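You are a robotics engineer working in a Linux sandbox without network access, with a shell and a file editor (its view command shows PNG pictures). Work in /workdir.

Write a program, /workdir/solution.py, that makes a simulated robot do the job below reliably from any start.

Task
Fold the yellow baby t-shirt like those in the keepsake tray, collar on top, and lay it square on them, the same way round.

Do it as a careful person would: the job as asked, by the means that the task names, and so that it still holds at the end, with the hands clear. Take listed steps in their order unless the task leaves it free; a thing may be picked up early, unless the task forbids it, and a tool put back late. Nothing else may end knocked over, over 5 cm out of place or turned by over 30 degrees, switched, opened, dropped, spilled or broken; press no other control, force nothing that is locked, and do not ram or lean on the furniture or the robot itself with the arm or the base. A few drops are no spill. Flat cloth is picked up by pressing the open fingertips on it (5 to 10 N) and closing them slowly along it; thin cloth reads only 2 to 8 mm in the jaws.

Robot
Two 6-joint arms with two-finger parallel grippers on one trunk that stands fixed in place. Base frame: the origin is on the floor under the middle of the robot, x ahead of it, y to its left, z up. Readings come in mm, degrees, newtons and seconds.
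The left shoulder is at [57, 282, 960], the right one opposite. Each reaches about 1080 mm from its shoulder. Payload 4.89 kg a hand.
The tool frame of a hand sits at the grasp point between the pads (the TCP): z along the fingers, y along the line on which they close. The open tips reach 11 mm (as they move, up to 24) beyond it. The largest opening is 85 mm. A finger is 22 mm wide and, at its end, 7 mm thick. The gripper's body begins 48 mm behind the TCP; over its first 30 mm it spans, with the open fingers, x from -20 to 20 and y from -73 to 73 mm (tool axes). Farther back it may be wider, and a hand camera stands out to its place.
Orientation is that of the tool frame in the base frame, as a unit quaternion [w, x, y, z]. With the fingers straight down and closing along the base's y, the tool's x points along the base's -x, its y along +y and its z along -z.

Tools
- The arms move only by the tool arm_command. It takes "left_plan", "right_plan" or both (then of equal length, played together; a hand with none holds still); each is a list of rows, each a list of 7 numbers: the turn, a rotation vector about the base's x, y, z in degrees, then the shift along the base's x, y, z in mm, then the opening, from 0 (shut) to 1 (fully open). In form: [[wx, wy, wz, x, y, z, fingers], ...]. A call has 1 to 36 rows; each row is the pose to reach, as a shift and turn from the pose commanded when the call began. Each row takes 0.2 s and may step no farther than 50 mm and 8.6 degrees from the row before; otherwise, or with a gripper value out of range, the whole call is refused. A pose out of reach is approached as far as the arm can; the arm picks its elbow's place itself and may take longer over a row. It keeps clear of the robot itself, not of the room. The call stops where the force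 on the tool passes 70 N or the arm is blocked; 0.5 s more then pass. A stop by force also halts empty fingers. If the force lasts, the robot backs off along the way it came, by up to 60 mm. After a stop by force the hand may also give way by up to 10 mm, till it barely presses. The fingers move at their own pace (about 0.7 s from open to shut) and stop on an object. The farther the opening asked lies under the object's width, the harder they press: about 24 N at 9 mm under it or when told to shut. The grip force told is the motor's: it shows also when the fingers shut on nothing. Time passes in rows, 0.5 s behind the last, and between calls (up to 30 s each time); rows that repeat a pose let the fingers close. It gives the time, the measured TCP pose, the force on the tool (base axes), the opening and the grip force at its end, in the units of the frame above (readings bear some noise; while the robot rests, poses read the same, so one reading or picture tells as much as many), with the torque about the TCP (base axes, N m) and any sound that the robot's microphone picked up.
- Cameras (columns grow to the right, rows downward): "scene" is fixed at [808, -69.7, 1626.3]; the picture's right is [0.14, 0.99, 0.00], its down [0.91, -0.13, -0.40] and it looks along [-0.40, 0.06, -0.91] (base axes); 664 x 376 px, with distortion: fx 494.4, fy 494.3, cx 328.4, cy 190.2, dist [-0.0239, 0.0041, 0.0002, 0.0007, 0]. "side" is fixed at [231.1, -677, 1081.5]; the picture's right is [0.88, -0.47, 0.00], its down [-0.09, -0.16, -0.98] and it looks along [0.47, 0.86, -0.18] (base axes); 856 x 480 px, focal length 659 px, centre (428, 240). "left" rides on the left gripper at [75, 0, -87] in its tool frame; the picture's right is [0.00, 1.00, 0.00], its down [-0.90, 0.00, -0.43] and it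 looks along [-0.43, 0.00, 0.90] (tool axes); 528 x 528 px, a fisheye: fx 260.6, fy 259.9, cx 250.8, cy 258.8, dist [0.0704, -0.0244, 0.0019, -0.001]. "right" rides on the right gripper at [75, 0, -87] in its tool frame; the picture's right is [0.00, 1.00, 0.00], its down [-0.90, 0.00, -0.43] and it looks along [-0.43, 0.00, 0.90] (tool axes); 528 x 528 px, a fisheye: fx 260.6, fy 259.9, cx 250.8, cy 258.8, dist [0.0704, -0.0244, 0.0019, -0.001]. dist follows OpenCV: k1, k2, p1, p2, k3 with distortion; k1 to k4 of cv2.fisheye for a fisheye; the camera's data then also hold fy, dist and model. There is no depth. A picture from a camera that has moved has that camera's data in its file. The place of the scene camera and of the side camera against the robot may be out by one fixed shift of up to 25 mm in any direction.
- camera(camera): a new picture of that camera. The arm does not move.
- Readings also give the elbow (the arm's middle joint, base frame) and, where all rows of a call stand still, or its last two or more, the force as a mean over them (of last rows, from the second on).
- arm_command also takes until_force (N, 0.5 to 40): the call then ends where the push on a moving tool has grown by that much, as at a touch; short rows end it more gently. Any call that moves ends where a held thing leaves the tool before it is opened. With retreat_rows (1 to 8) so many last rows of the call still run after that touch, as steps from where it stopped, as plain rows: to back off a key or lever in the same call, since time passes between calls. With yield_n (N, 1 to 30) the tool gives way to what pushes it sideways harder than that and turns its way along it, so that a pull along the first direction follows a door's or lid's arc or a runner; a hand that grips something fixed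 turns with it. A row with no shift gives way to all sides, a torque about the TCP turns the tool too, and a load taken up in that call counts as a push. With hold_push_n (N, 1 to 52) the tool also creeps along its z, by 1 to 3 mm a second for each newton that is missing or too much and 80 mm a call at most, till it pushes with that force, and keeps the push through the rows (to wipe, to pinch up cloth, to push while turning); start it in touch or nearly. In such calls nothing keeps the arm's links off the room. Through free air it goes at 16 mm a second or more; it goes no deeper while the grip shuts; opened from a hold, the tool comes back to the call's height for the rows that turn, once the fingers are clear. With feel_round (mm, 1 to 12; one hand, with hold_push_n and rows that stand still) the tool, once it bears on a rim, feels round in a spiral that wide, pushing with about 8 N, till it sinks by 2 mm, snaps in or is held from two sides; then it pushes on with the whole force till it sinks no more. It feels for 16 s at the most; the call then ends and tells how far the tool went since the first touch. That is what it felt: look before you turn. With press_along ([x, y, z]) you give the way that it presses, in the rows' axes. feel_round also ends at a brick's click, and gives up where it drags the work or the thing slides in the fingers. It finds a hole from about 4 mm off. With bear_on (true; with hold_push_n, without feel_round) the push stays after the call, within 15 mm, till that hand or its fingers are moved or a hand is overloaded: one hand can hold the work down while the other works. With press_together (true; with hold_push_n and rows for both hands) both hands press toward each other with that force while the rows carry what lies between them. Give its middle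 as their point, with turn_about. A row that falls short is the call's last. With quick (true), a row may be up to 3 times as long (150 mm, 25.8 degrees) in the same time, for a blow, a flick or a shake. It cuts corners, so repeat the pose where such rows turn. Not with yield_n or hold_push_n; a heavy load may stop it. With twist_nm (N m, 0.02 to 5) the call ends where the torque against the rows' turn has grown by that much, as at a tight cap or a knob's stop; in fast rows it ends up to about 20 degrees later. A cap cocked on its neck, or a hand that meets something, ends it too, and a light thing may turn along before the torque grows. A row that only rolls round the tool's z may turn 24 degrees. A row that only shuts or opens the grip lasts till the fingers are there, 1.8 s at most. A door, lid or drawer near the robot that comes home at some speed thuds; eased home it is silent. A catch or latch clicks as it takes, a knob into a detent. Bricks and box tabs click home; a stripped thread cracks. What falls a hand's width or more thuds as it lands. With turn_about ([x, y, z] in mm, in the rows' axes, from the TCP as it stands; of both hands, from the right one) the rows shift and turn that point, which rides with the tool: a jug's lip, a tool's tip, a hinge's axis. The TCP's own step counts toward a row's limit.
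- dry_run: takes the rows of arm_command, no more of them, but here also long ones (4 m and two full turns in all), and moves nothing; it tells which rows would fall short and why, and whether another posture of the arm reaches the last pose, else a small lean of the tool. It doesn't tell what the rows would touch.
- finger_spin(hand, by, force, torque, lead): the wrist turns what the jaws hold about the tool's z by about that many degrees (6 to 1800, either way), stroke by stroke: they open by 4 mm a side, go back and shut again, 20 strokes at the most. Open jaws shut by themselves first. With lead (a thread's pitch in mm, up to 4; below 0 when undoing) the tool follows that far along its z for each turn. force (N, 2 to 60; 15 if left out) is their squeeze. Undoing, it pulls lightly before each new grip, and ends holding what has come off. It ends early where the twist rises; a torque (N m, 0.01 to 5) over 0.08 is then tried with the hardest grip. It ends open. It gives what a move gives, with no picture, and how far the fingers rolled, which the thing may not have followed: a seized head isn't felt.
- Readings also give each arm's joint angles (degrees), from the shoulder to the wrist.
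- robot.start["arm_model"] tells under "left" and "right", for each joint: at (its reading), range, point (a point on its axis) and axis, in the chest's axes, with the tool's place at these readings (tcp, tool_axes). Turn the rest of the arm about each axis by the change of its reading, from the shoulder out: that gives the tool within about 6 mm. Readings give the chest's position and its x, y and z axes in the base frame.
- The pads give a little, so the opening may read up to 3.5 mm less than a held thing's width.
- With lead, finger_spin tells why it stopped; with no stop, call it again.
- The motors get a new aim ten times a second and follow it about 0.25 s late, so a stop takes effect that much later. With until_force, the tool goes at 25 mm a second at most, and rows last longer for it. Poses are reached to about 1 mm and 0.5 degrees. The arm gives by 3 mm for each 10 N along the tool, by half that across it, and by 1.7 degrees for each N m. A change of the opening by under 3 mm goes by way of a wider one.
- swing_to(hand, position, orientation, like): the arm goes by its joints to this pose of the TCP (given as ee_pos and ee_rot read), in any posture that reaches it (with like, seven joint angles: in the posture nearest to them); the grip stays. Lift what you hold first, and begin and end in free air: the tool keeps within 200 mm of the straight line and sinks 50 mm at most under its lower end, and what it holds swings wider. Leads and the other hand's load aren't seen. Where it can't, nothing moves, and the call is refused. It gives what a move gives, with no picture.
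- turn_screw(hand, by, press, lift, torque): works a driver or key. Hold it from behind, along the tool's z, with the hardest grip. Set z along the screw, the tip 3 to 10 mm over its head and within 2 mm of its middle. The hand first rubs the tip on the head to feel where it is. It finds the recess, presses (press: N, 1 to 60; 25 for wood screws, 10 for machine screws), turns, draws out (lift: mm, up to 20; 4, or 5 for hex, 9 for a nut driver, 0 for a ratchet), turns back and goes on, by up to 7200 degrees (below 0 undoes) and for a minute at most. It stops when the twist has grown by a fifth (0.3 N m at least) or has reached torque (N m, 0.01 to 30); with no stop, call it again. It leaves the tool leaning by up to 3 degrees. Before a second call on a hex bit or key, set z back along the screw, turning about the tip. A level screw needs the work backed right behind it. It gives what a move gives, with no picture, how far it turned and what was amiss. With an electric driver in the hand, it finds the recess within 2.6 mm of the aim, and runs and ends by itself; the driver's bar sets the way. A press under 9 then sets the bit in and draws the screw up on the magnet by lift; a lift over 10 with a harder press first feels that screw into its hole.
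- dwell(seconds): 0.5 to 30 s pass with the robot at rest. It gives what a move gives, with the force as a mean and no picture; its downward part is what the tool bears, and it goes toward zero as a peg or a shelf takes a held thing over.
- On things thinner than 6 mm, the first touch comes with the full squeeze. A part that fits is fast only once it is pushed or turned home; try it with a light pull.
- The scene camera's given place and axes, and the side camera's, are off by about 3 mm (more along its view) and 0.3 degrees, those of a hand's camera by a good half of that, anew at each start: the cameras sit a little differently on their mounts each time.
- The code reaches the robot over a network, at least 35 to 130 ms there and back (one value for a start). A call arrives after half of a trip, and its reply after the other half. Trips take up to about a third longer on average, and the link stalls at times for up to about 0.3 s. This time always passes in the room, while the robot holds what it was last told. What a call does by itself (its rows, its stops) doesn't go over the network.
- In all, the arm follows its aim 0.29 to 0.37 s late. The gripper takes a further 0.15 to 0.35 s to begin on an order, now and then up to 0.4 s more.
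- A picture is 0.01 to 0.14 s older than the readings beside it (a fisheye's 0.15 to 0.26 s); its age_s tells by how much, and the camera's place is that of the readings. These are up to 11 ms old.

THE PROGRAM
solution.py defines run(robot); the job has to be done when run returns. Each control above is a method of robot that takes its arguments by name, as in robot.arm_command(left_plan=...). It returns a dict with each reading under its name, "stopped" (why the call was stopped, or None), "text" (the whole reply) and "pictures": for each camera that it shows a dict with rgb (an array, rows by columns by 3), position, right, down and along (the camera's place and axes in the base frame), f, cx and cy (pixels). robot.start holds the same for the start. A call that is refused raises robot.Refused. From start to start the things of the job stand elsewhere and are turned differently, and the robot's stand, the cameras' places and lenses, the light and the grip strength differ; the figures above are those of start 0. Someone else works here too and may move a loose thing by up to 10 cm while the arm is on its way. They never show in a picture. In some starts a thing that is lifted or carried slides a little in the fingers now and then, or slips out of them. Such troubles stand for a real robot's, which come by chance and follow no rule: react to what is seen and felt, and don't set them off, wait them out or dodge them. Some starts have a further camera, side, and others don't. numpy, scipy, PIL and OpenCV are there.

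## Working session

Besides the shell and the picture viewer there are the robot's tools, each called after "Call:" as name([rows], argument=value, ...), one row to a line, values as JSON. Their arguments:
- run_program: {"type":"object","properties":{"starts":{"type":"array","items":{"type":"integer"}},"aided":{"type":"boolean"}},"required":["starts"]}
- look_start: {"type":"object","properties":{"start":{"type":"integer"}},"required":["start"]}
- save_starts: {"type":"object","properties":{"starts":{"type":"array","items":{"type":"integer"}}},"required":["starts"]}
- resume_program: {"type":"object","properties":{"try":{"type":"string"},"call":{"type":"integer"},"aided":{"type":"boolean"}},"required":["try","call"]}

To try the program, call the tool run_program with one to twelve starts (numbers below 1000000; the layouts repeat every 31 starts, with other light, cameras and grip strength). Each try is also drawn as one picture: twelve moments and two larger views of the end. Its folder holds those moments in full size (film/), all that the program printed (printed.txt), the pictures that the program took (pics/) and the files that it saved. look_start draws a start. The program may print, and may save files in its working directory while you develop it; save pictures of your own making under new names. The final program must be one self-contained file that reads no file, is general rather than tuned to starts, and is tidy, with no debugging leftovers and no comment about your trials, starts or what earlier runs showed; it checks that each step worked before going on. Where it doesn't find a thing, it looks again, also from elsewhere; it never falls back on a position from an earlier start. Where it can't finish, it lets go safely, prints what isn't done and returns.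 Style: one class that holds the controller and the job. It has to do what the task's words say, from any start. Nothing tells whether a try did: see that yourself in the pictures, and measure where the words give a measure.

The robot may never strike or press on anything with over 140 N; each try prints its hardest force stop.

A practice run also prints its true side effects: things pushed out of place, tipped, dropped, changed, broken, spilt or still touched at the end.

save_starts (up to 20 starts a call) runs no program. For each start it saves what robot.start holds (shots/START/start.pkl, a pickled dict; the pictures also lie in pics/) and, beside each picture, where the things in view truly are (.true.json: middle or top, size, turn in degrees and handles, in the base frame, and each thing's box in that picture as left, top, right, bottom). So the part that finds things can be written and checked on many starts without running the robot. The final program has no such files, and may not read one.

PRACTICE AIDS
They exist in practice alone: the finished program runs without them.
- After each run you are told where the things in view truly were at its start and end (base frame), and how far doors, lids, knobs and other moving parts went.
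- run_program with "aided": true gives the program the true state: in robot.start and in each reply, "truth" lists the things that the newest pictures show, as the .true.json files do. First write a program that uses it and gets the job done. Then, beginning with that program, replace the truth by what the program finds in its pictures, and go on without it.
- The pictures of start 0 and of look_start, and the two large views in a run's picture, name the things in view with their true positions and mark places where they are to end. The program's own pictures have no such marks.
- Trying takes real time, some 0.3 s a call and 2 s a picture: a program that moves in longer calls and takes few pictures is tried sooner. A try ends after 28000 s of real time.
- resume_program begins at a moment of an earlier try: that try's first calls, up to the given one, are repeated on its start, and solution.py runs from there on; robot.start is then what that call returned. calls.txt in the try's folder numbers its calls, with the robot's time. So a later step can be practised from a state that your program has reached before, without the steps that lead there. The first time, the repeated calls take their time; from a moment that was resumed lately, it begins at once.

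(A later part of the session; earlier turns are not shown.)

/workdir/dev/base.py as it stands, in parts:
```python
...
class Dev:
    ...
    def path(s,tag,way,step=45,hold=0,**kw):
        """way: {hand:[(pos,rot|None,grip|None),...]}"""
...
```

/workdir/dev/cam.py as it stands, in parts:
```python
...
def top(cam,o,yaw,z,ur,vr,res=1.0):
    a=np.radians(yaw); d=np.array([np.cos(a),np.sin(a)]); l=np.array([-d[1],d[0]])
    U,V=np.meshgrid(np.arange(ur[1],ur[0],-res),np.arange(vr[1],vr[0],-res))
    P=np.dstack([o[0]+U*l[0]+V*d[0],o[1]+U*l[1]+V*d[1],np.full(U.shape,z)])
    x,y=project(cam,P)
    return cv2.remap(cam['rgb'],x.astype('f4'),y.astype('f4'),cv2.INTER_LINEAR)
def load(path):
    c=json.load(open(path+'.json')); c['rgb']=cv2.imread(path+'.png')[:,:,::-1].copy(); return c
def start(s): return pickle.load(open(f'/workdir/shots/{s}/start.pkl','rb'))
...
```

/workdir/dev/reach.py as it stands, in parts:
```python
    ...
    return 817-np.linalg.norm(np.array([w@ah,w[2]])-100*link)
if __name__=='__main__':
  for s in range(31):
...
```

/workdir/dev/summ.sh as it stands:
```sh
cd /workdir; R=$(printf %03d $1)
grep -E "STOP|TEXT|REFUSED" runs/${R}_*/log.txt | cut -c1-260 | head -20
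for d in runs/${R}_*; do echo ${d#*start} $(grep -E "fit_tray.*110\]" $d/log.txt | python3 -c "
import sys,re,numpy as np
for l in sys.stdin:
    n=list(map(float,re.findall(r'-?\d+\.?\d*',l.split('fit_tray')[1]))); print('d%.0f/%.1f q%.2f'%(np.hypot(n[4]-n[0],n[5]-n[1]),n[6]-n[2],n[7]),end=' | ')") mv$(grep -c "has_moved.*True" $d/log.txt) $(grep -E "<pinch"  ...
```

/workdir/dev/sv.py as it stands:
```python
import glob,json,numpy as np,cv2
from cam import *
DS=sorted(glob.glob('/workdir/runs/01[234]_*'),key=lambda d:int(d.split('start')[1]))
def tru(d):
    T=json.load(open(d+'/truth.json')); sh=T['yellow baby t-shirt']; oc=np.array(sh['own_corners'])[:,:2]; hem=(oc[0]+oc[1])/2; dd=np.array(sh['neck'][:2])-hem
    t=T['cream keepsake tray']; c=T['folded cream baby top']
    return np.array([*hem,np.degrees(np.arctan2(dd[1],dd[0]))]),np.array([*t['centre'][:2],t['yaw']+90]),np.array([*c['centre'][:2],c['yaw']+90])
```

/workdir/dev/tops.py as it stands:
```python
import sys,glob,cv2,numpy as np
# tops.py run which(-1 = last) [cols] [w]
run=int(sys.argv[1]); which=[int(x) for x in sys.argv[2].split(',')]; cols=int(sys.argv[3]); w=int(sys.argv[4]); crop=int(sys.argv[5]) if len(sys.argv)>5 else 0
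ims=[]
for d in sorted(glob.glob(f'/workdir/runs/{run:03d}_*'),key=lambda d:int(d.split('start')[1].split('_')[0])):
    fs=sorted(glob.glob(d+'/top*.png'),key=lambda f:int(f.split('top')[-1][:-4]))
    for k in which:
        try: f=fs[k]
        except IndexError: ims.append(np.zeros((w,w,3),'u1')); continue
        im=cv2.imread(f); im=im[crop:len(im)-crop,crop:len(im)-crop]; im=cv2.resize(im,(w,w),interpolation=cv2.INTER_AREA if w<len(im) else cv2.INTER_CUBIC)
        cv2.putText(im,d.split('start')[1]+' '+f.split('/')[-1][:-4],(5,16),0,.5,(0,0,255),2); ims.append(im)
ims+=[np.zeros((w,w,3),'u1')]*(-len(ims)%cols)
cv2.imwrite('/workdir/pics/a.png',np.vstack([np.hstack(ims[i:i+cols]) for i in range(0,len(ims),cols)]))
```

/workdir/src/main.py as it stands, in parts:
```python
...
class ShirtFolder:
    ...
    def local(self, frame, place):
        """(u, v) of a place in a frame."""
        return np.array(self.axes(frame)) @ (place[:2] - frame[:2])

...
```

View /workdir/start0/pics/000_scene.png

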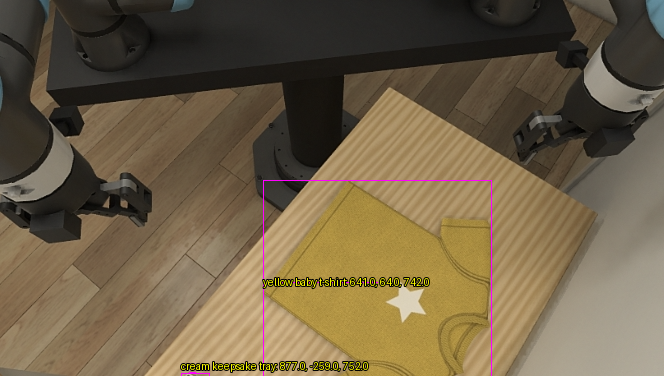

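```bash
cd /workdir && ls runs/018_start124 runs/018_start124/pics | head -70; cut -c1-250 runs/018_start124/log.txt
```

```text
runs/018_start124:
calls.txt
film
film.png
log.txt
pics
printed.txt
solution.py
top1.png
top2.png
top3.png
top4.png
top5.png
top6.png
top7.png

runs/018_start124/pics:
000_left.json
000_left.png
000_right.json
000_right.png
000_scene.json
000_scene.png
000_side.json
000_side.png
002_left.json
002_left.png
003_right.json
003_right.png
006_left.json
006_left.png
007_right.json
007_right.png
010_left.json
010_left.png
011_right.json
011_right.png
022_left.json
022_left.png
023_right.json
023_right.png
025_left.json
025_left.png
026_right.json
026_right.png
037_left.json
037_left.png
038_right.json
038_right.png
041_right.json
041_right.png
049_left.json
049_left.png
050_right.json
050_right.png
052_left.json
052_left.png
053_right.json
053_right.png
062_left.json
062_left.png
063_right.json
063_right.png
070_left.json
070_left.png
071_right.json
071_right.png
073_right.json
073_right.png
081_left.json
[   1]   = stereo_height [[650.0, 0.0, 0.0], 'arr', 720, 10] -> [np.int64(750), 0.88] table 0.0
[   4] #1 look<find_shirt t=3  l:[600, 62, 1037] F[-0.2, 0.4, 0.1] o85.3 g0.1 r:[600, -320, 1037] F[-0.1, 0.6, -0.4] o85.4 g0.0
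[   6] #2 pic 1 left look<find_shirt<job
[   9] #3 pic 2 right look<find_shirt<job
[   9]   = stereo_height [[620.0, 60.0, 0.0], 'arr', 320, 4] -> [np.int64(-2), 0.95] table 747.0
[  10]   = fit_shirt [[620.0, 60.0, 0.0], 'arr', '.'] -> [[636.0, 60.0, 46.5], 0.93] table 742.0
[  13] #4 look<find_tray t=7  l:[621, 44, 1030] F[-0.5, -0.7, -0.1] o85.3 g0.1 r:[898, -216, 1033] F[-0.5, -0.1, 1.2] o85.4 g0.0
[  16] #5 pic 3 left look<find_tray<job
[  18] #6 pic 4 right look<find_tray<job
[  18]   = fit_tray [[911.6, -201.6, 46.5], 200] -> [[875.4, -260.1, 55.0], 0.7] table 742.0
[  18]   = fit_shirt [[636.0, 60.0, 46.5], 'arr'] -> [[638.8, 60.1, 46.5], 0.93] table 742.0
[  18]   = fit_wall [[638.8, 60.1, 46.5]] -> [[872.4, 161.0, 45.5], 0.96] table 742.0
[  18]   = working_place [[875.4, -260.1, 55.0]] -> [796.9, -183.0, 55.0] table 742.0
[  23] #7 fold_side t=13  l:[678, 199, 819] F[-0.3, 0.7, -0.1] o29.8 g0.1 r:[485, 6, 816] F[-0.5, -0.3, -0.2] o29.9 g0.1
[  25] #8 pic 5 left has_moved<fold_side
[  27] #9 pic 6 right has_moved<fold_side
[  27]   = has_moved [[638.8, 60.1, 46.5], 'arr', 5] -> False table 742.0
[  30] #10 fold_side t=14  l:[678, 199, 777] F[0.7, -0.3, 0.6] o29.8 g0.1 r:[487, 4, 777] F[-0.1, -0.3, 0.2] o29.9 g0.0
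[  49] #11 fingers<touch<fold_side t=16  l:[680, 200, 767] F[-2.9, -0.2, 8.6] o30.4 g0.6 r:[487, 4, 766] F[-1.4, -1.4, 4.1] o29.9 g0.0
[ 134] #12 fingers<pinch<fold_side t=19  l:[680, 201, 767] F[-0.8, -1.8, 6.9] o3.2 g29.0 r:[488, 5, 766] F[-0.5, -0.1, 8.0] o3.6 g18.9
[ 368] #13 fold_side t=24  l:[660, 217, 771] F[0.5, -0.2, 1.7] o3.2 g28.4 r:[460, 30, 769] F[1.3, -1.0, 0.3] o3.6 g18.1
[ 412] #14 fingers<fold_side<job t=26  l:[660, 216, 771] F[-0.1, -1.0, 0.0] o21.2 g0.1 r:[460, 30, 770] F[-0.3, -0.5, -0.2] o21.3 g0.1
[ 426] #15 fold_side t=29  l:[648, 229, 910] F[-0.5, 0.8, -1.1] o21.2 g0.1 r:[456, 33, 909] F[-0.7, -0.1, -0.8] o21.3 g0.0
[ 426]   = fold_side [[638.8, 60.1, 46.5], 'arr', 1, 25] -> True table 739.9
[ 429] #16 look<find_tray t=32  l:[608, 63, 1030] F[0.2, 0.7, 0.5] o85.3 g0.1 r:[862, -275, 1030] F[0.2, -0.2, 0.2] o85.0 g0.1
[ 432] #17 pic 7 left look<find_tray<job
[ 434] #18 pic 8 right look<find_tray<job
[ 434]   = fit_tray [[875.4, -260.1, 55.0], 200] -> [[875.4, -260.1, 55.0], 0.67] table 739.9
[ 434]   = fit_shirt [[621.0, 77.6, 46.5], 'arr', '.'] -> [[613.7, 84.5, 47.5], 0.91] table 739.9
[ 437] #19 fold_side t=36  l:[749, 131, 814] F[1.0, 0.6, 0.0] o30.1 g0.0 r:[571, -74, 813] F[0.1, 0.4, -0.3] o29.9 g0.1
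[ 439] #20 pic 9 left has_moved<fold_side
[ 441] #21 pic 10 right has_moved<fold_side
[ 441]   = has_moved [[613.7, 84.5, 47.5], 'arr', 5] -> False table 739.9
[ 446] #22 fold_side t=37  l:[750, 134, 774] F[0.3, 0.2, -0.1] o30.1 g0.0 r:[571, -72, 776] F[-0.7, 0.9, -0.1] o29.9 g0.1
[ 473] #23 fingers<touch<fold_side t=39  l:[751, 135, 767] F[-2.5, -0.6, 9.1] o30.1 g0.8 r:[570, -72, 766] F[-0.7, -1.7, 8.4] o30.5 g0.4
[ 532] #24 fingers<pinch<fold_side t=42  l:[752, 134, 768] F[-1.2, -0.2, 6.8] o2.8 g29.1 r:[572, -72, 766] F[-1.0, -1.2, 7.6] o3.8 g28.8
[ 723] #25 fold_side t=47  l:[749, 134, 772] F[-1.1, 0.5, 3.0] o2.8 g29.1 r:[576, -79, 769] F[0.9, -0.3, -0.2] o2.9 g29.0
[ 761] #26 fingers<fold_side<job t=49  l:[749, 134, 771] F[0.1, 0.0, 0.9] o20.8 g0.1 r:[576, -79, 769] F[-1.0, -0.6, -0.7] o21.3 g0.0
[ 777] #27 fold_side t=51  l:[762, 121, 909] F[0.5, 0.3, -0.3] o20.8 g0.1 r:[581, -83, 910] F[-0.1, -0.7, -0.1] o21.3 g0.1
[ 777]   = fold_side [[613.7, 84.5, 47.5], 'arr', -1, 0] -> True table 739.9
[ 780] #28 look<find_tray t=53  l:[600, 70, 1029] F[0.3, 0.5, 0.4] o85.2 g0.1 r:[866, -275, 1029] F[0.0, -0.1, -0.4] o85.0 g0.1
[ 782] #29 pic 11 left look<find_tray<job
[ 783] #30 pic 12 right look<find_tray<job
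[ 783]   = fit_tray [[875.4, -260.1, 55.0], 200] -> [[875.4, -260.1, 55.0], 0.66] table 739.9
[ 783]   = fit_box [[613.7, 84.5, 47.5], 12] -> [[619.3, 75.3, 46.8], 148.0, 346.0] table 739.9
[ 783]     rel [-10.3, -3.0] -0.68 edges 132:67/-65 74:65/-65 16:67/-69 -42:71/-71 -102:71/-71 -160:73/-73
[ 783]   = working_place [[875.4, -260.1, 55.0]] -> [796.9, -183.0, 55.0] table 739.9
[ 787] #31 push_tray t=57  l:[451, 131, 1030] F[0.1, 0.3, -0.1] o85.2 g0.0 r:[951, -314, 930] F[0.2, -0.4, 0.1] o85.0 g0.0
[ 789] #32 pic 13 right push_tray<job
[ 789]   = fit_tray [[875.4, -260.1, 55.0], 110] -> [[876.5, -258.5, 55.0], 0.34] table 739.9
[ 790] #33 push_tray t=59  r:[985, -339, 814] F[-0.1, 0.6, -0.6] o85.0 g0.2
[ 793] #34 push_tray<job t=62  r:[985, -336, 762] F[-0.3, -0.4, 0.8] o85.0 g0.1
[ 804] #35 push_tray<job t=67  r:[890, -249, 760] F[0.8, -1.3, 2.3] o85.0 g0.3
[ 807] #36 push_tray t=70  r:[876, -236, 933] F[0.2, 0.7, -0.5] o85.0 g0.1
[ 807]   = push_tray [[875.4, -260.1, 55.0], [796.9, -183.0, 55.0]] -> None table 739.9
[ 810] #37 look<find_tray t=73  l:[605, 61, 1030] F[-0.6, 0.9, 0.3] o85.2 g0.1 r:[785, -199, 1029] F[0.4, 0.2, 0.0] o85.0 g0.1
[ 812] #38 pic 14 left look<find_tray<job
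[ 814] #39 pic 15 right look<find_tray<job
[ 814]   = fit_tray [[796.9, -183.0, 55.0], 200] -> [[795.3, -181.9, 55.0], 0.65] table 739.9
[ 814]   = fit_box [[619.3, 75.3, 46.8], 12] -> [[619.7, 75.0, 46.8], 148.0, 346.0] table 739.9
[ 814]     rel [-0.5, 0.0] -0.06 edges 132:67/-65 74:67/-65 16:67/-69 -42:71/-71 -102:71/-71 -160:73/-71
[ 819] #40 fold_onto_stack<job t=77  l:[590, 117, 830] F[1.0, -0.5, -0.1] o55.1 g0.0 r:[660, 47, 832] F[0.3, 0.6, -1.3] o55.6 g0.0
[ 820] #41 pic 16 left has_moved<fold_onto_stack<job
[ 823] #42 pic 17 right has_moved<fold_onto_stack<job
[ 823]   = has_moved [[619.7, 75.0, 46.8], 'arr', 12] -> False table 739.9
[ 831] #43 fold_onto_stack<job t=79  l:[585, 119, 776] F[-0.1, 0.1, -0.1] o55.1 g0.0 r:[661, 48, 775] F[-0.5, 0.1, 0.4] o55.6 g0.1
[ 866] #44 fingers<touch<fold_onto_stack<job t=80  l:[588, 117, 765] F[-1.8, 1.4, 8.5] o56.0 g1.4 r:[661, 49, 764] F[-1.3, -0.9, 9.0] o56.4 g2.5
[ 973] #45 fingers<pinch<fold_onto_stack<job t=85  l:[588, 117, 769] F[0.0, 1.5, 8.6] o6.6 g23.7 r:[661, 49, 769] F[1.1, 0.4, 9.4] o7.7 g22.0
[1035] #46 fold_onto_stack<job t=87  l:[583, 114, 1000] F[0.4, 0.0, 0.5] o6.0 g22.6 r:[657, 44, 1000] F[-0.9, 0.3, -0.5] o6.8 g20.5
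[1092] #47 fold_onto_stack<job t=90  l:[798, -83, 1006] F[-0.2, 0.5, -0.3] o6.0 g23.4 r:[882, -141, 1006] F[0.1, 0.0, -0.5] o6.8 g20.4
[1096] #48 pic 18 left over_tray<fold_onto_stack<job
[1100] #49 pic 19 right over_tray<fold_onto_stack<job
[1100]   = fit_tray [[795.3, -181.9, 55.0], 110] -> [[794.1, -183.5, 55.0], 0.51] table 739.9
[1210] #50 fold_onto_stack<job t=95  l:[712, -210, 818] F[-0.3, -0.2, 0.5] o6.0 g23.4 r:[793, -269, 818] F[-0.2, -0.2, 0.6] o6.8 g20.3
[1240] #51 fingers<fold_onto_stack<job t=97  l:[712, -210, 818] F[-0.4, -0.3, -0.5] o21.3 g0.0 r:[793, -269, 818] F[-1.3, -0.3, -0.2] o20.7 g0.0
[1266] #52 fold_onto_stack<job t=99  l:[665, -172, 981] F[0.3, -0.2, -0.6] o21.3 g0.0 r:[845, -300, 982] F[0.2, -0.9, -0.7] o20.7 g0.1
[1270] #53 look<find_tray t=102  l:[607, 60, 1029] F[0.3, 0.3, 0.3] o85.1 g0.1 r:[784, -196, 1029] F[-0.3, 0.3, 0.2] o85.1 g0.0
[1272] #54 pic 20 left look<find_tray<job
[1274] #55 pic 21 right look<find_tray<job
[1274]   = fit_tray [[795.3, -181.9, 55.0], 200] -> [[795.3, -181.9, 55.0], 0.59] table 739.9
[1274]   = fit_box [[795.3, -181.9, 55.0], 64] -> [[796.1, -178.8, 57.3], 142.0, 172.0] table 739.9
[1274]     rel [1.1, 3.0] 2.3 edges 64:71/-71 36:71/-71 6:69/-71 -22:69/-67 -52:67/-65 -80:45/-67
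[1278] #56 push_tray t=106  l:[448, 132, 1030] F[0.1, -0.8, 0.0] o85.1 g0.0 r:[686, -105, 931] F[0.6, 0.1, -0.4] o85.1 g0.0
[1279] #57 pic 22 right push_tray<job
[1279]   = fit_tray [[795.3, -181.9, 55.0], 110] -> [[793.6, -180.7, 55.0], 0.32] table 739.9
[1281] #58 push_tray t=108  r:[684, -104, 814] F[-0.8, 0.3, -0.8] o85.1 g0.1
[1284] #59 push_tray<job t=111  r:[686, -105, 761] F[0.2, -0.3, -0.2] o85.1 g0.0
[1303] #60 push_tray<job t=117  r:[781, -196, 761] F[-0.9, -0.3, 0.1] o85.1 g0.0
[1314] #61 push_tray t=119  r:[768, -183, 930] F[-0.4, 0.1, 0.2] o85.1 g0.1
[1314]   = push_tray [[795.3, -181.9, 55.0], [875.4, -260.1, 55.0]] -> None table 739.9
[1318] #62 look<find_tray t=122  l:[606, 60, 1028] F[-0.3, 0.0, 0.5] o85.1 g0.1 r:[863, -276, 1030] F[1.2, -0.4, -0.3] o85.1 g0.0
[1320] #63 pic 23 left look<find_tray<job
[1321] #64 pic 24 right look<find_tray<job
[1321]   = fit_tray [[875.4, -260.1, 55.0], 200] -> [[875.4, -260.1, 55.0], 0.54] table 739.9
[1321]   = fit_box [[875.4, -260.1, 55.0], 64] -> [[877.3, -257.8, 57.5], 144.0, 172.0] table 739.9
[1321]     rel [-0.2, 3.0] 2.47 edges 66:71/-71 38:71/-71 8:69/-69 -20:69/-67 -50:67/-65 -78:51/-67
```

View /workdir/runs/018_start124/film.png

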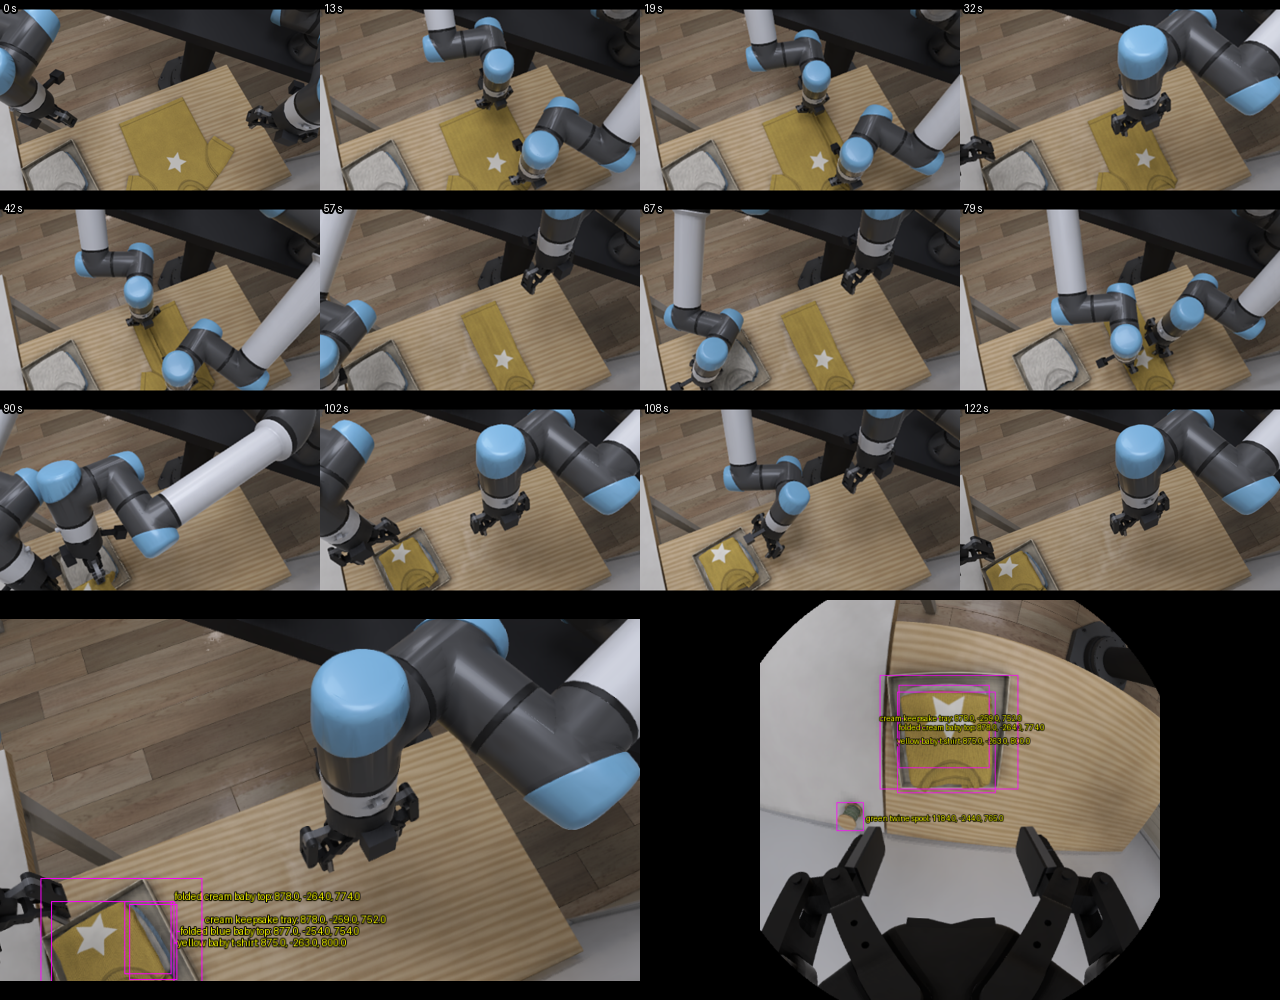

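```bash
cd /workdir && cat runs/018_start124/printed.txt; ls runs/018_start124/film; cat dev/t1.py dev/t2.py; ls shots | head; cat shots/0/pics/*scene*.true.json 2>/dev/null | head -60
```

```text
box [1.1, 3.0] 2.3 [142.0, 172.0] [142, 142, 140, 136, 132, 112]
box [-0.2, 3.0] 2.47 [144.0, 172.0] [142, 142, 138, 136, 132, 118]
00_0s.png
01_13s.png
02_19s.png
03_32s.png
04_42s.png
05_57s.png
06_67s.png
07_79s.png
08_90s.png
09_102s.png
10_108s.png
11_122s.png
import sys,time; sys.path.insert(0,'/workdir/src')
from sv import *
from main import ShirtFolder
class R: start=start(0)
for d in DS:
    F,T,C=tru(d); S=ShirtFolder(R); n=int(d.split('start')[1]); F=S.shifted(F,0,175)
    P={k:S.prepare(k[2:],load(f'{d}/{k}')) for k in('a_left','a_right','b_left','b_right','c_right','d_left','d_right')}
    t0=time.time(); S.table=735
    dz,q=S.stereo_height([P['a_left'],P['a_right']],F*[1,1,0],np.arange(-24,25,2),300,4); 
    dz2,q2=S.stereo_height([P['b_left'],P['b_right']],F*[1,1,0],np.arange(-24,25,2),300,4); S.table=740
    pat=S.bordered(S.flat_shape())
    f,s=S.fit_shirt([P['a_left'],P['a_right']],F*[1,1,0],pat,range(-180,180,6))
    f2,s2=S.fit_shirt([P['b_left'],P['b_right']],F,pat,[0])
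    f3,s3=S.fit_shirt([P['d_left'],P['d_right']],F,pat,range(-12,13,4))
    w,sw=S.fit_wall([P['b_left'],P['b_right']],f2)
    g=np.array([*S.shifted(f2,-380,0)[:2],w[2]])
    t,st=S.fit_tray([P['b_left'],P['b_right']],g,250); t2,st2=S.fit_tray([P['c_right']],t,120)
    e=lambda A,b:'%4.0f%4.0f%5.1f'%(*S.local(A,b),b[2]-A[2])
    print('%2d z%d %d %.2f'%(n,735+dz,735+dz2,q2),'|',e(F,f),'%.2f'%s,e(F,f2),'%.2f'%s2,e(F,f3),'%.2f'%s3,'| wall %3.0f %3.0f %.2f'%(w[2],-S.local(w,F)[1],sw),'|',e(T,t),'%.2f'%st,e(T,t2),'%.2f'%st2,'tw%.0f'%-S.local(w,T)[1],'%.1fs'%(time.time()-t0))
import sys; sys.path.insert(0,'/workdir/src')
from sv import *
from main import ShirtFolder
class R: start=start(0)
import reach
for d in DS:
    F,T,C=tru(d); S=ShirtFolder(R); n=int(d.split('start')[1]); F=S.shifted(F,0,175); S.table=740
    P=[S.prepare(k[2:],load(f'{d}/{k}')) for k in('b_left','b_right')]
    S.wall,_=S.fit_wall(P,F); W=S.working_place(T)
    drag = max(25, 240 - S.local(S.wall, F)[0] + S.local(S.wall, W)[0]); d0=drag
    while not S.in_reach('left', [S.pose(S.along_wall(F, drag), -95, 132, 68, lean_v=-12)]): drag += 10
    out=[]
    for side,dr,G in((1,drag,F),(-1,0,S.along_wall(F,drag))):
        back=max(0,120-.6*dr); way=[(0,148,0,0),(0,14,0,0),(-back,138,.3,0),(58-back,63,1,0),(93-back,28,1,0),(0,13,1,dr),(22,68,1,dr),(15,148,0,dr)]
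        for h,w in(('left',68),('right',73)):
            ps=S.side_poses(h,G,side,w,way); out.append((round(np.degrees(np.arccos(min(1,-ps[0][1].apply([0,0,1])[2])))),round(min(S.room(h,p)[0] for p in ps))))
    print(n,'shift',round(np.linalg.norm(W[:2]-T[:2])),'drag',round(d0),round(drag),out,'lay',[np.round(np.min([S.room(h,p) for p in S.laying_poses(h,W)],0)).tolist() for h in S.SIDE],[round(np.degrees(np.arccos(-S.laying_poses('right',W)[i][1].apply([0,0,1])[2]))) for i in(0,2,4)])
0
1
10
11
12
13
14
15
16
17
{"time_s": 0.0, "things": [{"name": "yellow baby t-shirt", "centre": [641.0, 64.0, 742.0], "corners": [[418.0, 24.0, 742.0], [614.0, -161.0, 744.0], [853.0, -15.0, 743.0], [549.0, 271.0, 743.0]], "top_z": 749.0, "own_corners": [[418.0, 24.0, 742.0], [614.0, -161.0, 744.0], [853.0, -15.0, 743.0], [549.0, 271.0, 743.0]], "lies_open": 1.0, "neck": [751.0, 181.0, 742.0], "box": [263, 180, 491, 384]}, {"name": "folded cream baby top", "centre": [877.0, -264.0, 774.0], "size": [163.0, 178.0, 20.0], "yaw": -34.0, "tilt": 0, "foot_top_z": [764.0, 784.0]}, {"name": "folded blue baby top", "centre": [876.0, -254.0, 754.0], "size": [163.0, 178.0, 20.0], "yaw": -36.0, "tilt": 0, "foot_top_z": [742.0, 766.0]}, {"name": "cream keepsake tray", "centre": [877.0, -259.0, 752.0], "size": [200.0, 220.0, 25.0], "yaw": -35.0, "tilt": 0, "foot_top_z": [740.0, 765.0], "box": [181, 373, 209, 384]}]}
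```

```bash
cd /workdir && for d in runs/018_*; do echo ${d#*start} $(tail -1 $d/printed.txt); done; bash dev/summ.sh 18; cat dev/sv.py; ls runs/012_start0
```

```text
124 box [-0.2, 3.0] 2.47 [144.0, 172.0] [142, 142, 138, 136, 132, 118]
125 box [1.1, 1.0] 0.33 [162.0, 174.0] [152, 162, 156, 148, 140, 140]
126 box [5.4, -3.0] 5.21 [162.0, 182.0] [152, 156, 152, 144, 138, 82]
127 box [-0.5, 0.0] 2.82 [158.0, 170.0] [152, 158, 152, 146, 138, 112]
128 box [3.0, 1.0] -3.06 [152.0, 174.0] [148, 138, 136, 132, 130, 124]
129 box [-1.5, 0.0] 0.24 [160.0, 174.0] [158, 158, 150, 144, 138, 128]
130 box [2.5, 3.0] 0.88 [164.0, 178.0] [150, 162, 156, 148, 140, 130]
132 box [17.3, -4.0] 0.69 [156.0, 166.0] [156, 154, 148, 142, 138, 132]
141 box [-1.9, -1.0] -1.15 [148.0, 176.0] [144, 146, 144, 142, 134, 130]
143 box [-4.2, -2.0] 1.07 [150.0, 182.0] [146, 144, 142, 140, 138, 130]
144 box [0.8, -7.0] 1.19 [156.0, 180.0] [152, 152, 152, 148, 142, 134]
149 box [0.6, 3.1] 5.99 [162.0, 170.0] [156, 152, 150, 144, 138, 138]
124 d2/0.0 q0.34 | d2/0.0 q0.51 | d2/0.0 q0.32 | mv0 3.2g29 3.6g18 2.8g29 3.8g28 6.6g23 7.7g22 rel [-10.3, -3.0] -0.68 edges 132:67/-65 74:65/-65 16:67/-69 -42:71/-71 -102:71/-71 -160:73/-73
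125 d12/0.0 q0.31 | d54/6.0 q0.06 | d3/0.0 q0.24 | mv0 3.4g41 3.3g41 3.3g14 3.3g32 6.8g26 6.8g29 rel [-9.4, -5.0] -0.54 edges 130:69/-67 72:67/-67 16:69/-69 -42:69/-69 -100:71/-69 -158:73/-71
126 d2/0.0 q0.37 | d2/-0.5 q0.46 | d0/0.0 q0.34 | mv0 3.2g43 3.8g32 3.8g15 4.0g16 6.4g34 7.0g34 rel [-9.0, -6.0] -0.03 edges 128:65/-61 72:65/-67 16:67/-67 -40:69/-69 -98:69/-69 -154:71/-71
127 d3/0.5 q0.31 | d26/6.5 q0.14 | d12/0.0 q0.40 | mv0 2.5g43 2.9g33 3.5g42 3.0g43 6.4g28 7.0g29 rel [-12.8, -7.0] -1.36 edges 128:71/-65 72:67/-67 14:67/-69 -44:71/-69 -100:71/-71 -158:71/-73
128 d4/0.5 q0.34 | d5/-0.5 q0.37 | d2/0.0 q0.25 | mv0 2.8g25 3.8g23 3.3g12 3.1g36 6.7g18 7.1g23 rel [-14.0, -6.0] -1.62 edges 128:63/-57 72:63/-61 16:63/-65 -40:67/-67 -98:71/-69 -154:71/-73
129 d80/0.0 q0.11 | d22/-0.5 q0.24 | d2/0.0 q0.39 | mv0 3.3g28 3.1g33 3.1g28 3.4g31 6.9g24 6.7g28 rel [-9.7, -5.0] -0.47 edges 128:69/-67 72:69/-69 14:69/-69 -44:69/-71 -100:71/-71 -158:73/-73
130 d4/0.0 q0.31 | d2/0.5 q0.47 | d4/0.0 q0.27 | mv0 3.4g14 3.2g34 2.7g41 3.2g41 6.5g26 7.5g28 rel [-8.7, -6.0] -0.49 edges 130:69/-65 72:69/-69 16:69/-69 -42:71/-71 -100:71/-71 -158:73/-71
132 d21/-1.5 q0.36 | d4/0.0 q0.41 | d4/0.0 q0.32 | mv0 3.3g13 3.1g32 3.0g29 3.1g41 7.0g34 6.4g21 rel [-13.0, -4.0] -0.86 edges 128:65/-65 72:65/-65 14:65/-67 -42:69/-69 -98:69/-69 -156:71/-71
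141 d92/1.5 q0.11 | d4/0.0 q0.40 | d4/0.0 q0.28 | mv0 2.9g34 3.2g34 3.3g14 3.3g17 6.9g25 6.5g34 rel [-10.3, -6.0] -0.4 edges 128:67/-63 72:69/-69 14:69/-69 -44:71/-69 -100:71/-71 -158:71/-71
143 d12/0.0 q0.29 | d4/-2.0 q0.29 | d16/0.0 q0.26 | mv0 3.1g36 3.4g36 2.6g36 3.5g23 7.5g26 7.5g22 rel [-10.2, -8.0] -0.11 edges 128:65/-65 72:67/-67 14:69/-69 -42:69/-69 -98:69/-69 -156:71/-71
144 d6/2.0 q0.24 | d17/-19.5 q0.07 | d15/0.0 q0.25 | mv0 3.2g25 3.5g25 3.7g10 3.5g25 7.1g18 9.6g23 rel [-7.2, -4.0] -0.19 edges 130:69/-65 72:67/-67 16:69/-69 -42:71/-69 -100:71/-71 -158:73/-71
149 d14/0.0 q0.29 | d4/-0.5 q0.42 | d2/0.0 q0.49 | mv0 3.4g21 4.3g12 3.1g33 3.6g26 6.7g21 6.6g23 rel [-8.2, -3.0] 0.32 edges 132:71/-69 74:69/-69 16:69/-71 -42:69/-69 -102:71/-71 -160:73/-73
import glob,json,numpy as np,cv2
from cam import *
DS=sorted(glob.glob('/workdir/runs/01[234]_*'),key=lambda d:int(d.split('start')[1]))
def tru(d):
    T=json.load(open(d+'/truth.json')); sh=T['yellow baby t-shirt']; oc=np.array(sh['own_corners'])[:,:2]; hem=(oc[0]+oc[1])/2; dd=np.array(sh['neck'][:2])-hem
    t=T['cream keepsake tray']; c=T['folded cream baby top']
    return np.array([*hem,np.degrees(np.arctan2(dd[1],dd[0]))]),np.array([*t['centre'][:2],t['yaw']+90]),np.array([*c['centre'][:2],c['yaw']+90])
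a_left.json
a_left.png
a_right.json
a_right.png
b_left.json
b_left.png
b_right.json
b_right.png
c_right.json
c_right.png
calls.txt
d_left.json
d_left.png
d_right.json
d_right.png
film
film.png
pics
printed.txt
solution.py
truth.json
```

```bash
cd /workdir && python3 dev/tops.py 18 2,3,-1 9 210 0
```

```text
(no output)
```

View /workdir/pics/a.png

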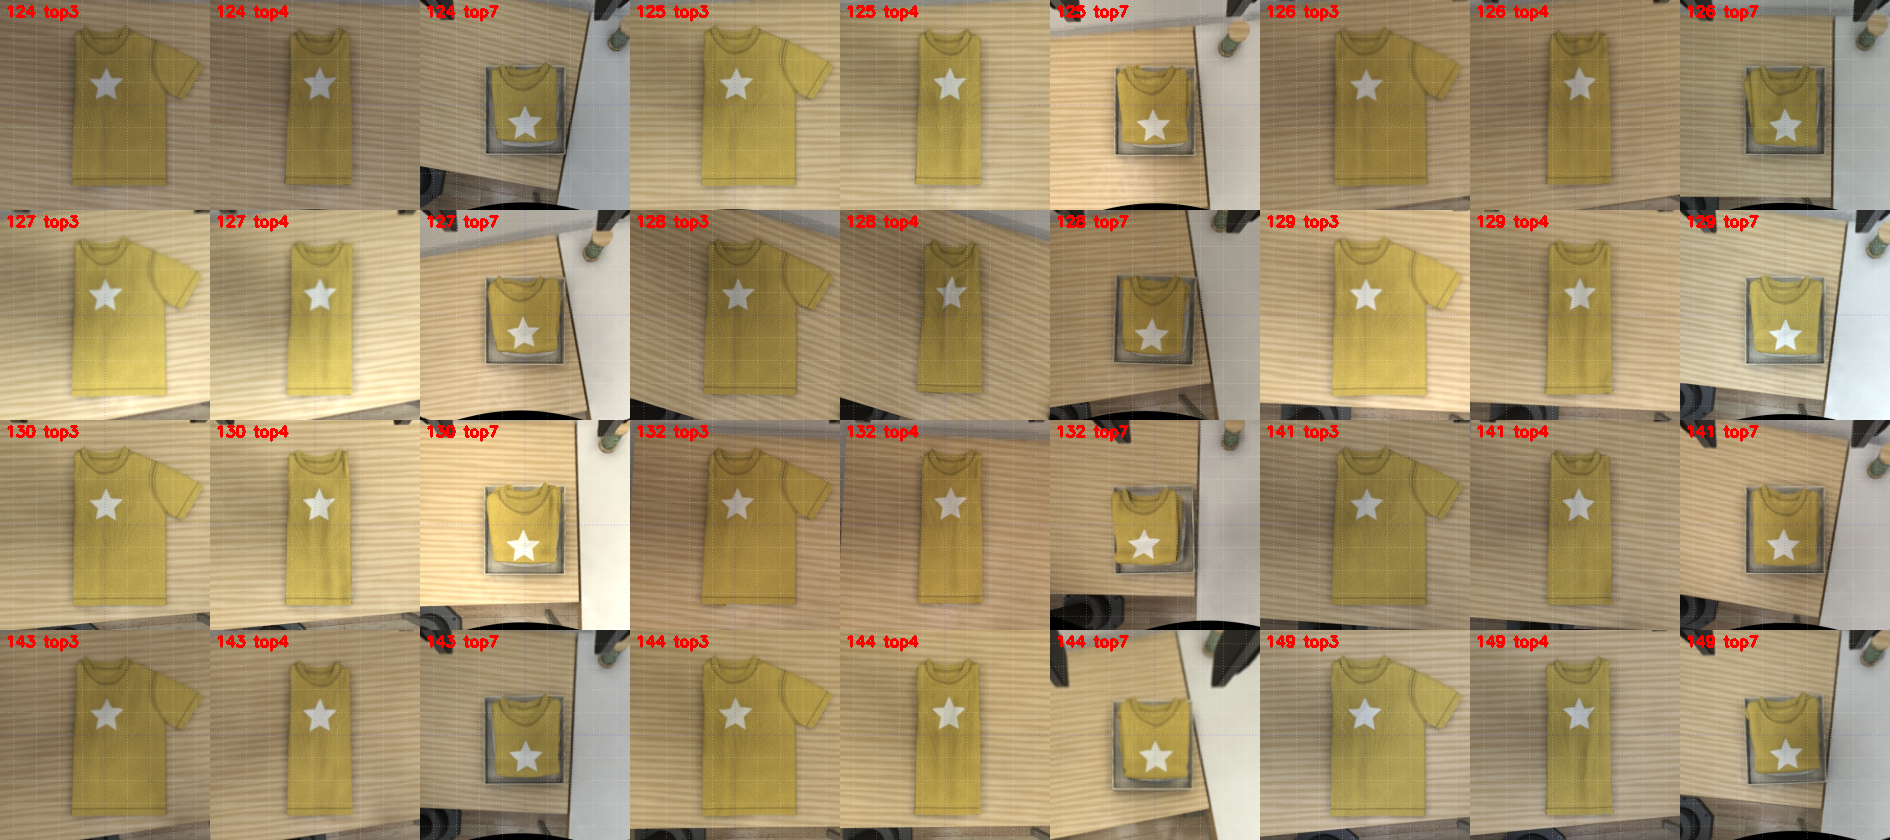

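```bash
cd /workdir && tail -42 runs/018_start132/log.txt | cut -c1-200; ls runs/018_start132/pics | tail -30 | tr '\n' ' '; cat dev/cam.py | head -40
```

```text
[ 958] #41 pic 16 left has_moved<fold_onto_stack<job
[ 961] #42 pic 17 right has_moved<fold_onto_stack<job
[ 961]   = has_moved [[519.6, -199.9, 1.7], 'arr', 12] -> False table 740.1
[ 966] #43 fold_onto_stack<job t=94  l:[526, -148, 778] F[0.3, 0.2, 0.6] o55.1 g0.1 r:[531, -248, 778] F[0.6, 0.0, 1.7] o55.3 g0.0
[ 993] #44 fingers<touch<fold_onto_stack<job t=95  l:[527, -152, 765] F[-1.2, 1.6, 8.0] o55.7 g1.7 r:[531, -248, 765] F[-0.5, -0.2, 5.5] o55.5 g0.5
[1165] #45 fingers<pinch<fold_onto_stack<job t=103  l:[528, -152, 769] F[0.1, -1.3, 10.6] o7.0 g34.7 r:[532, -248, 769] F[2.1, 0.2, 9.0] o6.4 g21.5
[1222] #46 fold_onto_stack<job t=106  l:[522, -146, 999] F[0.1, -1.7, -1.2] o6.8 g33.3 r:[522, -250, 1000] F[0.0, 0.8, -1.1] o6.4 g20.9
[1277] #47 fold_onto_stack<job t=108  l:[497, -428, 1008] F[-0.6, -0.9, 0.1] o6.8 g33.1 r:[503, -528, 1011] F[0.3, 0.0, 0.4] o6.4 g21.4
[1280] #48 pic 18 left over_tray<fold_onto_stack<job
[1284] #49 pic 19 right over_tray<fold_onto_stack<job
[1284]   = fit_tray [[415.0, -484.1, 2.5], 110] -> [[419.0, -482.7, 2.5], 0.41] table 740.1
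[1369] #50 fold_onto_stack<job t=112  l:[351, -436, 822] F[-0.3, -0.7, 0.6] o6.8 g32.7 r:[354, -534, 821] F[0.4, -0.3, 2.7] o6.4 g20.7
[1397] #51 fingers<fold_onto_stack<job t=114  l:[351, -436, 822] F[0.3, 0.1, 0.1] o21.4 g0.0 r:[354, -533, 820] F[-0.7, -0.5, 0.5] o21.9 g0.1
[1411] #52 fold_onto_stack<job t=116  l:[348, -373, 982] F[-0.2, 0.0, 0.5] o21.4 g0.0 r:[358, -597, 984] F[-0.4, -0.7, -1.0] o21.9 g0.1
[1414] #53 look<find_tray t=119  l:[501, -200, 1029] F[-0.1, 0.4, 0.5] o85.0 g0.0 r:[394, -485, 1027] F[-0.5, -0.5, 0.2] o85.2 g0.0
[1416] #54 pic 20 left look<find_tray<job
[1417] #55 pic 21 right look<find_tray<job
[1418]   = fit_tray [[415.0, -484.1, 2.5], 200] -> [[414.9, -482.1, 2.5], 0.61] table 740.1
[1418]   = fit_box [[414.9, -482.1, 2.5], 64] -> [[410.8, -480.6, 4.4], 156.0, 168.0] table 740.1
[1418]     rel [1.7, -4.0] 1.92 edges 62:77/-77 34:77/-75 6:71/-73 -22:69/-69 -50:67/-67 -78:59/-65
[1421] #56 push_tray t=123  l:[395, -11, 1030] F[0.1, 0.3, -0.4] o85.0 g0.2 r:[409, -348, 931] F[0.2, -0.1, -0.2] o85.2 g0.0
[1422] #57 pic 22 right push_tray<job
[1423]   = fit_tray [[414.9, -482.1, 2.5], 110] -> [[418.8, -480.0, 2.5], 0.32] table 740.1
[1424] #58 push_tray t=124  r:[410, -348, 816] F[-0.3, 0.2, -0.1] o85.2 g0.0
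[1426] #59 push_tray<job t=127  r:[409, -348, 761] F[-0.3, 0.4, -0.6] o85.2 g0.1
[1448] #60 push_tray<job t=138  r:[411, -605, 762] F[0.1, 2.3, 1.1] o85.2 g0.3
[1450] #61 push_tray t=140  r:[412, -584, 929] F[0.0, -1.3, 1.2] o85.2 g0.0
[1450]   = push_tray [[414.9, -482.1, 2.5], [416.7, -718.1, 2.5]] -> None table 740.1
[1453] #62 look<find_tray t=145  l:[500, -202, 1029] F[0.4, 0.0, 1.0] o85.0 g0.0 r:[397, -719, 1031] F[-0.5, 0.4, 0.4] o85.2 g0.2
[1454] #63 pic 23 left look<find_tray<job
[1455] #64 pic 24 right look<find_tray<job
[1455]   = fit_tray [[416.7, -718.1, 2.5], 200] -> [[418.0, -702.0, 2.5], 0.27] table 740.1
[1456] #65 look<find_tray t=146  l:[500, -200, 1030] F[0.1, -0.9, 0.3] o85.0 g0.0 r:[316, -684, 1029] F[0.2, -0.4, 0.3] o85.2 g0.0
[1458] #66 pic 25 left look<find_tray<job
[1459] #67 pic 26 right look<find_tray<job
[1459]   = fit_tray [[335.0, -681.6, 2.5], 200] -> [[415.4, -688.1, 2.5], 0.23] table 740.1
[1460] #68 look<find_tray t=148  l:[499, -200, 1031] F[-0.4, 1.2, 0.3] o85.0 g0.0 r:[404, -838, 1032] F[-0.3, 0.0, 0.7] o85.2 g0.0
[1461] #69 pic 27 left look<find_tray<job
[1463] #70 pic 28 right look<find_tray<job
[1463]   = fit_tray [[421.9, -837.9, 2.5], 200] -> [[417.7, -740.0, 1.0], 0.4] table 740.1
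[1463]   = fit_box [[417.7, -740.0, 1.0], 64] -> [[413.4, -722.8, 1.7], 156.0, 166.0] table 740.1
[1463]     rel [17.3, -4.0] 0.69 edges 64:79/-77 36:77/-77 8:73/-75 -20:71/-71 -48:67/-71 -76:69/-63
049_left.json 049_left.png 050_right.json 050_right.png 052_left.json 052_left.png 053_right.json 053_right.png 061_left.json 061_left.png 062_right.json 062_right.png 069_left.json 069_left.png 070_right.json 070_right.png 072_right.json 072_right.png 080_left.json 080_left.png 081_right.json 081_right.png 084_left.json 084_left.png 085_right.json 085_right.png 087_left.json 087_left.png 088_right.json 088_right.png import numpy as np, cv2, json, pickle
def project(cam,P):
    P=np.asarray(P,float); q=(P-np.array(cam['position']))@np.array([cam['right'],cam['down'],cam['along']]).T
    x,y,z=q[...,0],q[...,1],q[...,2]; k=np.array(cam.get('dist',[0]*5),float)
    if cam.get('model')=='fisheye':
        r=np.hypot(x,y)+1e-9; t=np.arctan2(r,z); td=t*(1+k[0]*t**2+k[1]*t**4+k[2]*t**6+k[3]*t**8); a,b=x/r*td,y/r*td; ok=t<1.35
    else:
        ok=z>1; z=np.maximum(z,1); a,b=x/z,y/z; r2=a*a+b*b; ok&=r2<1.5; g=1+k[0]*r2+k[1]*r2**2+k[4]*r2**3
        a,b=a*g+2*k[2]*a*b+k[3]*(r2+2*a*a),b*g+k[2]*(r2+2*b*b)+2*k[3]*a*b
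    return np.where(ok,cam['f']*a+cam['cx'],-1),np.where(ok,cam.get('fy',cam['f'])*b+cam['cy'],-1)
def top(cam,o,yaw,z,ur,vr,res=1.0):
    a=np.radians(yaw); d=np.array([np.cos(a),np.sin(a)]); l=np.array([-d[1],d[0]])
    U,V=np.meshgrid(np.arange(ur[1],ur[0],-res),np.arange(vr[1],vr[0],-res))
    P=np.dstack([o[0]+U*l[0]+V*d[0],o[1]+U*l[1]+V*d[1],np.full(U.shape,z)])
    x,y=project(cam,P)
    return cv2.remap(cam['rgb'],x.astype('f4'),y.astype('f4'),cv2.INTER_LINEAR)
def load(path):
    c=json.load(open(path+'.json')); c['rgb']=cv2.imread(path+'.png')[:,:,::-1].copy(); return c
def start(s): return pickle.load(open(f'/workdir/shots/{s}/start.pkl','rb'))
def truth(s):
    import glob; seen={}
    for f in glob.glob(f'/workdir/shots/{s}/pics/*.true.json'):
        for t in json.load(open(f))['things']: seen[t['name'].split()[1 if 'folded' in t['name'] else -1]]=t
    return seen
def grid(im,ur,vr,res=1.0,step=100):
    im=im.copy()
    for u in range(int(np.ceil(ur[0]/step))*step,int(ur[1]),step):
        x=int((ur[1]-u)/res); cv2.line(im,(x,0),(x,8),(255,0,0),1); cv2.putText(im,str(u),(x-12,20),0,.35,(255,0,0))
    for v in range(int(np.ceil(vr[0]/step))*step,int(vr[1]),step):
        y=int((vr[1]-v)/res); cv2.line(im,(0,y),(8,y),(255,0,0),1); cv2.putText(im,str(v),(10,y+4),0,.35,(255,0,0))
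    return im
```

```bash
cd /workdir && cat > dev/trayset.py <<'EOF'
import sys,glob,re,json,os,pickle; sys.path.insert(0,'/workdir/src')
from sv import *
def nums(s): return list(map(float,re.findall(r'-?\d+\.?\d*',s)))
def build(runs):
    TR={int(d.split('start')[1])%31:tru(d)[1] for d in DS}
    out=[]
    for r in runs:
      for d in sorted(glob.glob(f'/workdir/runs/{r:03d}_*')):
        n=int(d.split('start')[1]); files=sorted(f[:-4] for f in glob.glob(d+'/pics/*.png') if not os.path.basename(f).startswith('000'))
        last=[];pushes=0;laid=False;work=None;pend=[]
        for l in open(d+'/log.txt'):
            m=re.search(r'pic (\d+) (\w+) (\S+)',l)
            if m:
                last=(last+[(files[int(m.group(1))-1],m.group(2),m.group(3))])[-2:]
            if '= push_tray' in l: pushes+=1
            if '<pinch<fold_onto' in l: laid='held'
            if 'fingers<fold_onto_stack' in l: laid=True
            if '= fit_tray' in l:
                a,b=l.split('fit_tray')[1].split('->'); a=nums(a); b=nums(b); who=last[-1][2]
                kind='push' if who.startswith('push') else 'held' if who.startswith('over') else 'top'
                if pushes==1 and work is None and kind=='top': work=np.array(b[:3])
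                T=TR[n%31] if pushes!=1 else work
                out.append(dict(n=n,kind=kind,laid=laid is True,guess=np.array(a[:3]),old=np.array(b[:3]),q=b[3],T=T,pics=[(f,h) for f,h,_ in (last[-1:] if kind=='push' else last)],pushes=pushes,table=b[4],first=files[:2]))
    return out
if __name__=='__main__':
    D=build([18]); print(len(D))
    from main import ShirtFolder
    class R: start=start(0)
    S=ShirtFolder(R); ims=[]
    for c in D:
        e=S.local(c['T'],c['old'])
        if c['q']<0.3 or np.hypot(*e)>8:
            print(c['n'],c['kind'],c['laid'],c['pushes'],e.round(),c['q'])
            f,h=c['pics'][-1]; p=load(f); im=top(p,c['T'],c['T'][2],765,(-170,170),(-170,170),1.1)[:,:,::-1].copy()
            cv2.putText(im,'%d %s %d'%(c['n'],c['kind'],c['pushes']),(3,14),0,.5,(0,0,255),2); ims.append(im)
    ims+=[0*ims[0]]*(-len(ims)%6); cv2.imwrite('/workdir/pics/a.png',np.vstack([np.hstack(ims[i:i+6]) for i in range(0,len(ims),6)]))
EOF
cd dev && python3 trayset.py
```

```text
111
125 push False 0 [-10.  -0.] 0.31
125 held False 1 [-39. -37.] 0.06
125 push True 1 [2. 2.] 0.24
127 held False 1 [ -5. -25.] 0.14
127 push True 1 [12.  2.] 0.4
128 push True 1 [-2. -0.] 0.25
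129 push False 0 [-3. 78.] 0.11
129 held False 1 [ -0. -22.] 0.24
130 push True 1 [4. 2.] 0.27
132 push False 0 [-22.   3.] 0.36
132 top True 2 [14. -0.] 0.27
132 top True 2 [28. -2.] 0.23
132 top True 2 [-24.  -3.] 0.4
141 push False 0 [-4. 88.] 0.11
141 push True 1 [-0.  4.] 0.28
143 push False 0 [-14.   1.] 0.29
143 held False 1 [2. 3.] 0.29
143 push True 1 [14.  8.] 0.26
143 top True 2 [-10.  -5.] 0.51
144 push False 0 [-2.  3.] 0.24
144 held False 1 [  8. -15.] 0.07
144 push True 1 [12.  6.] 0.25
144 top True 2 [  3. -12.] 0.15
149 push False 0 [-13.  -0.] 0.29
```

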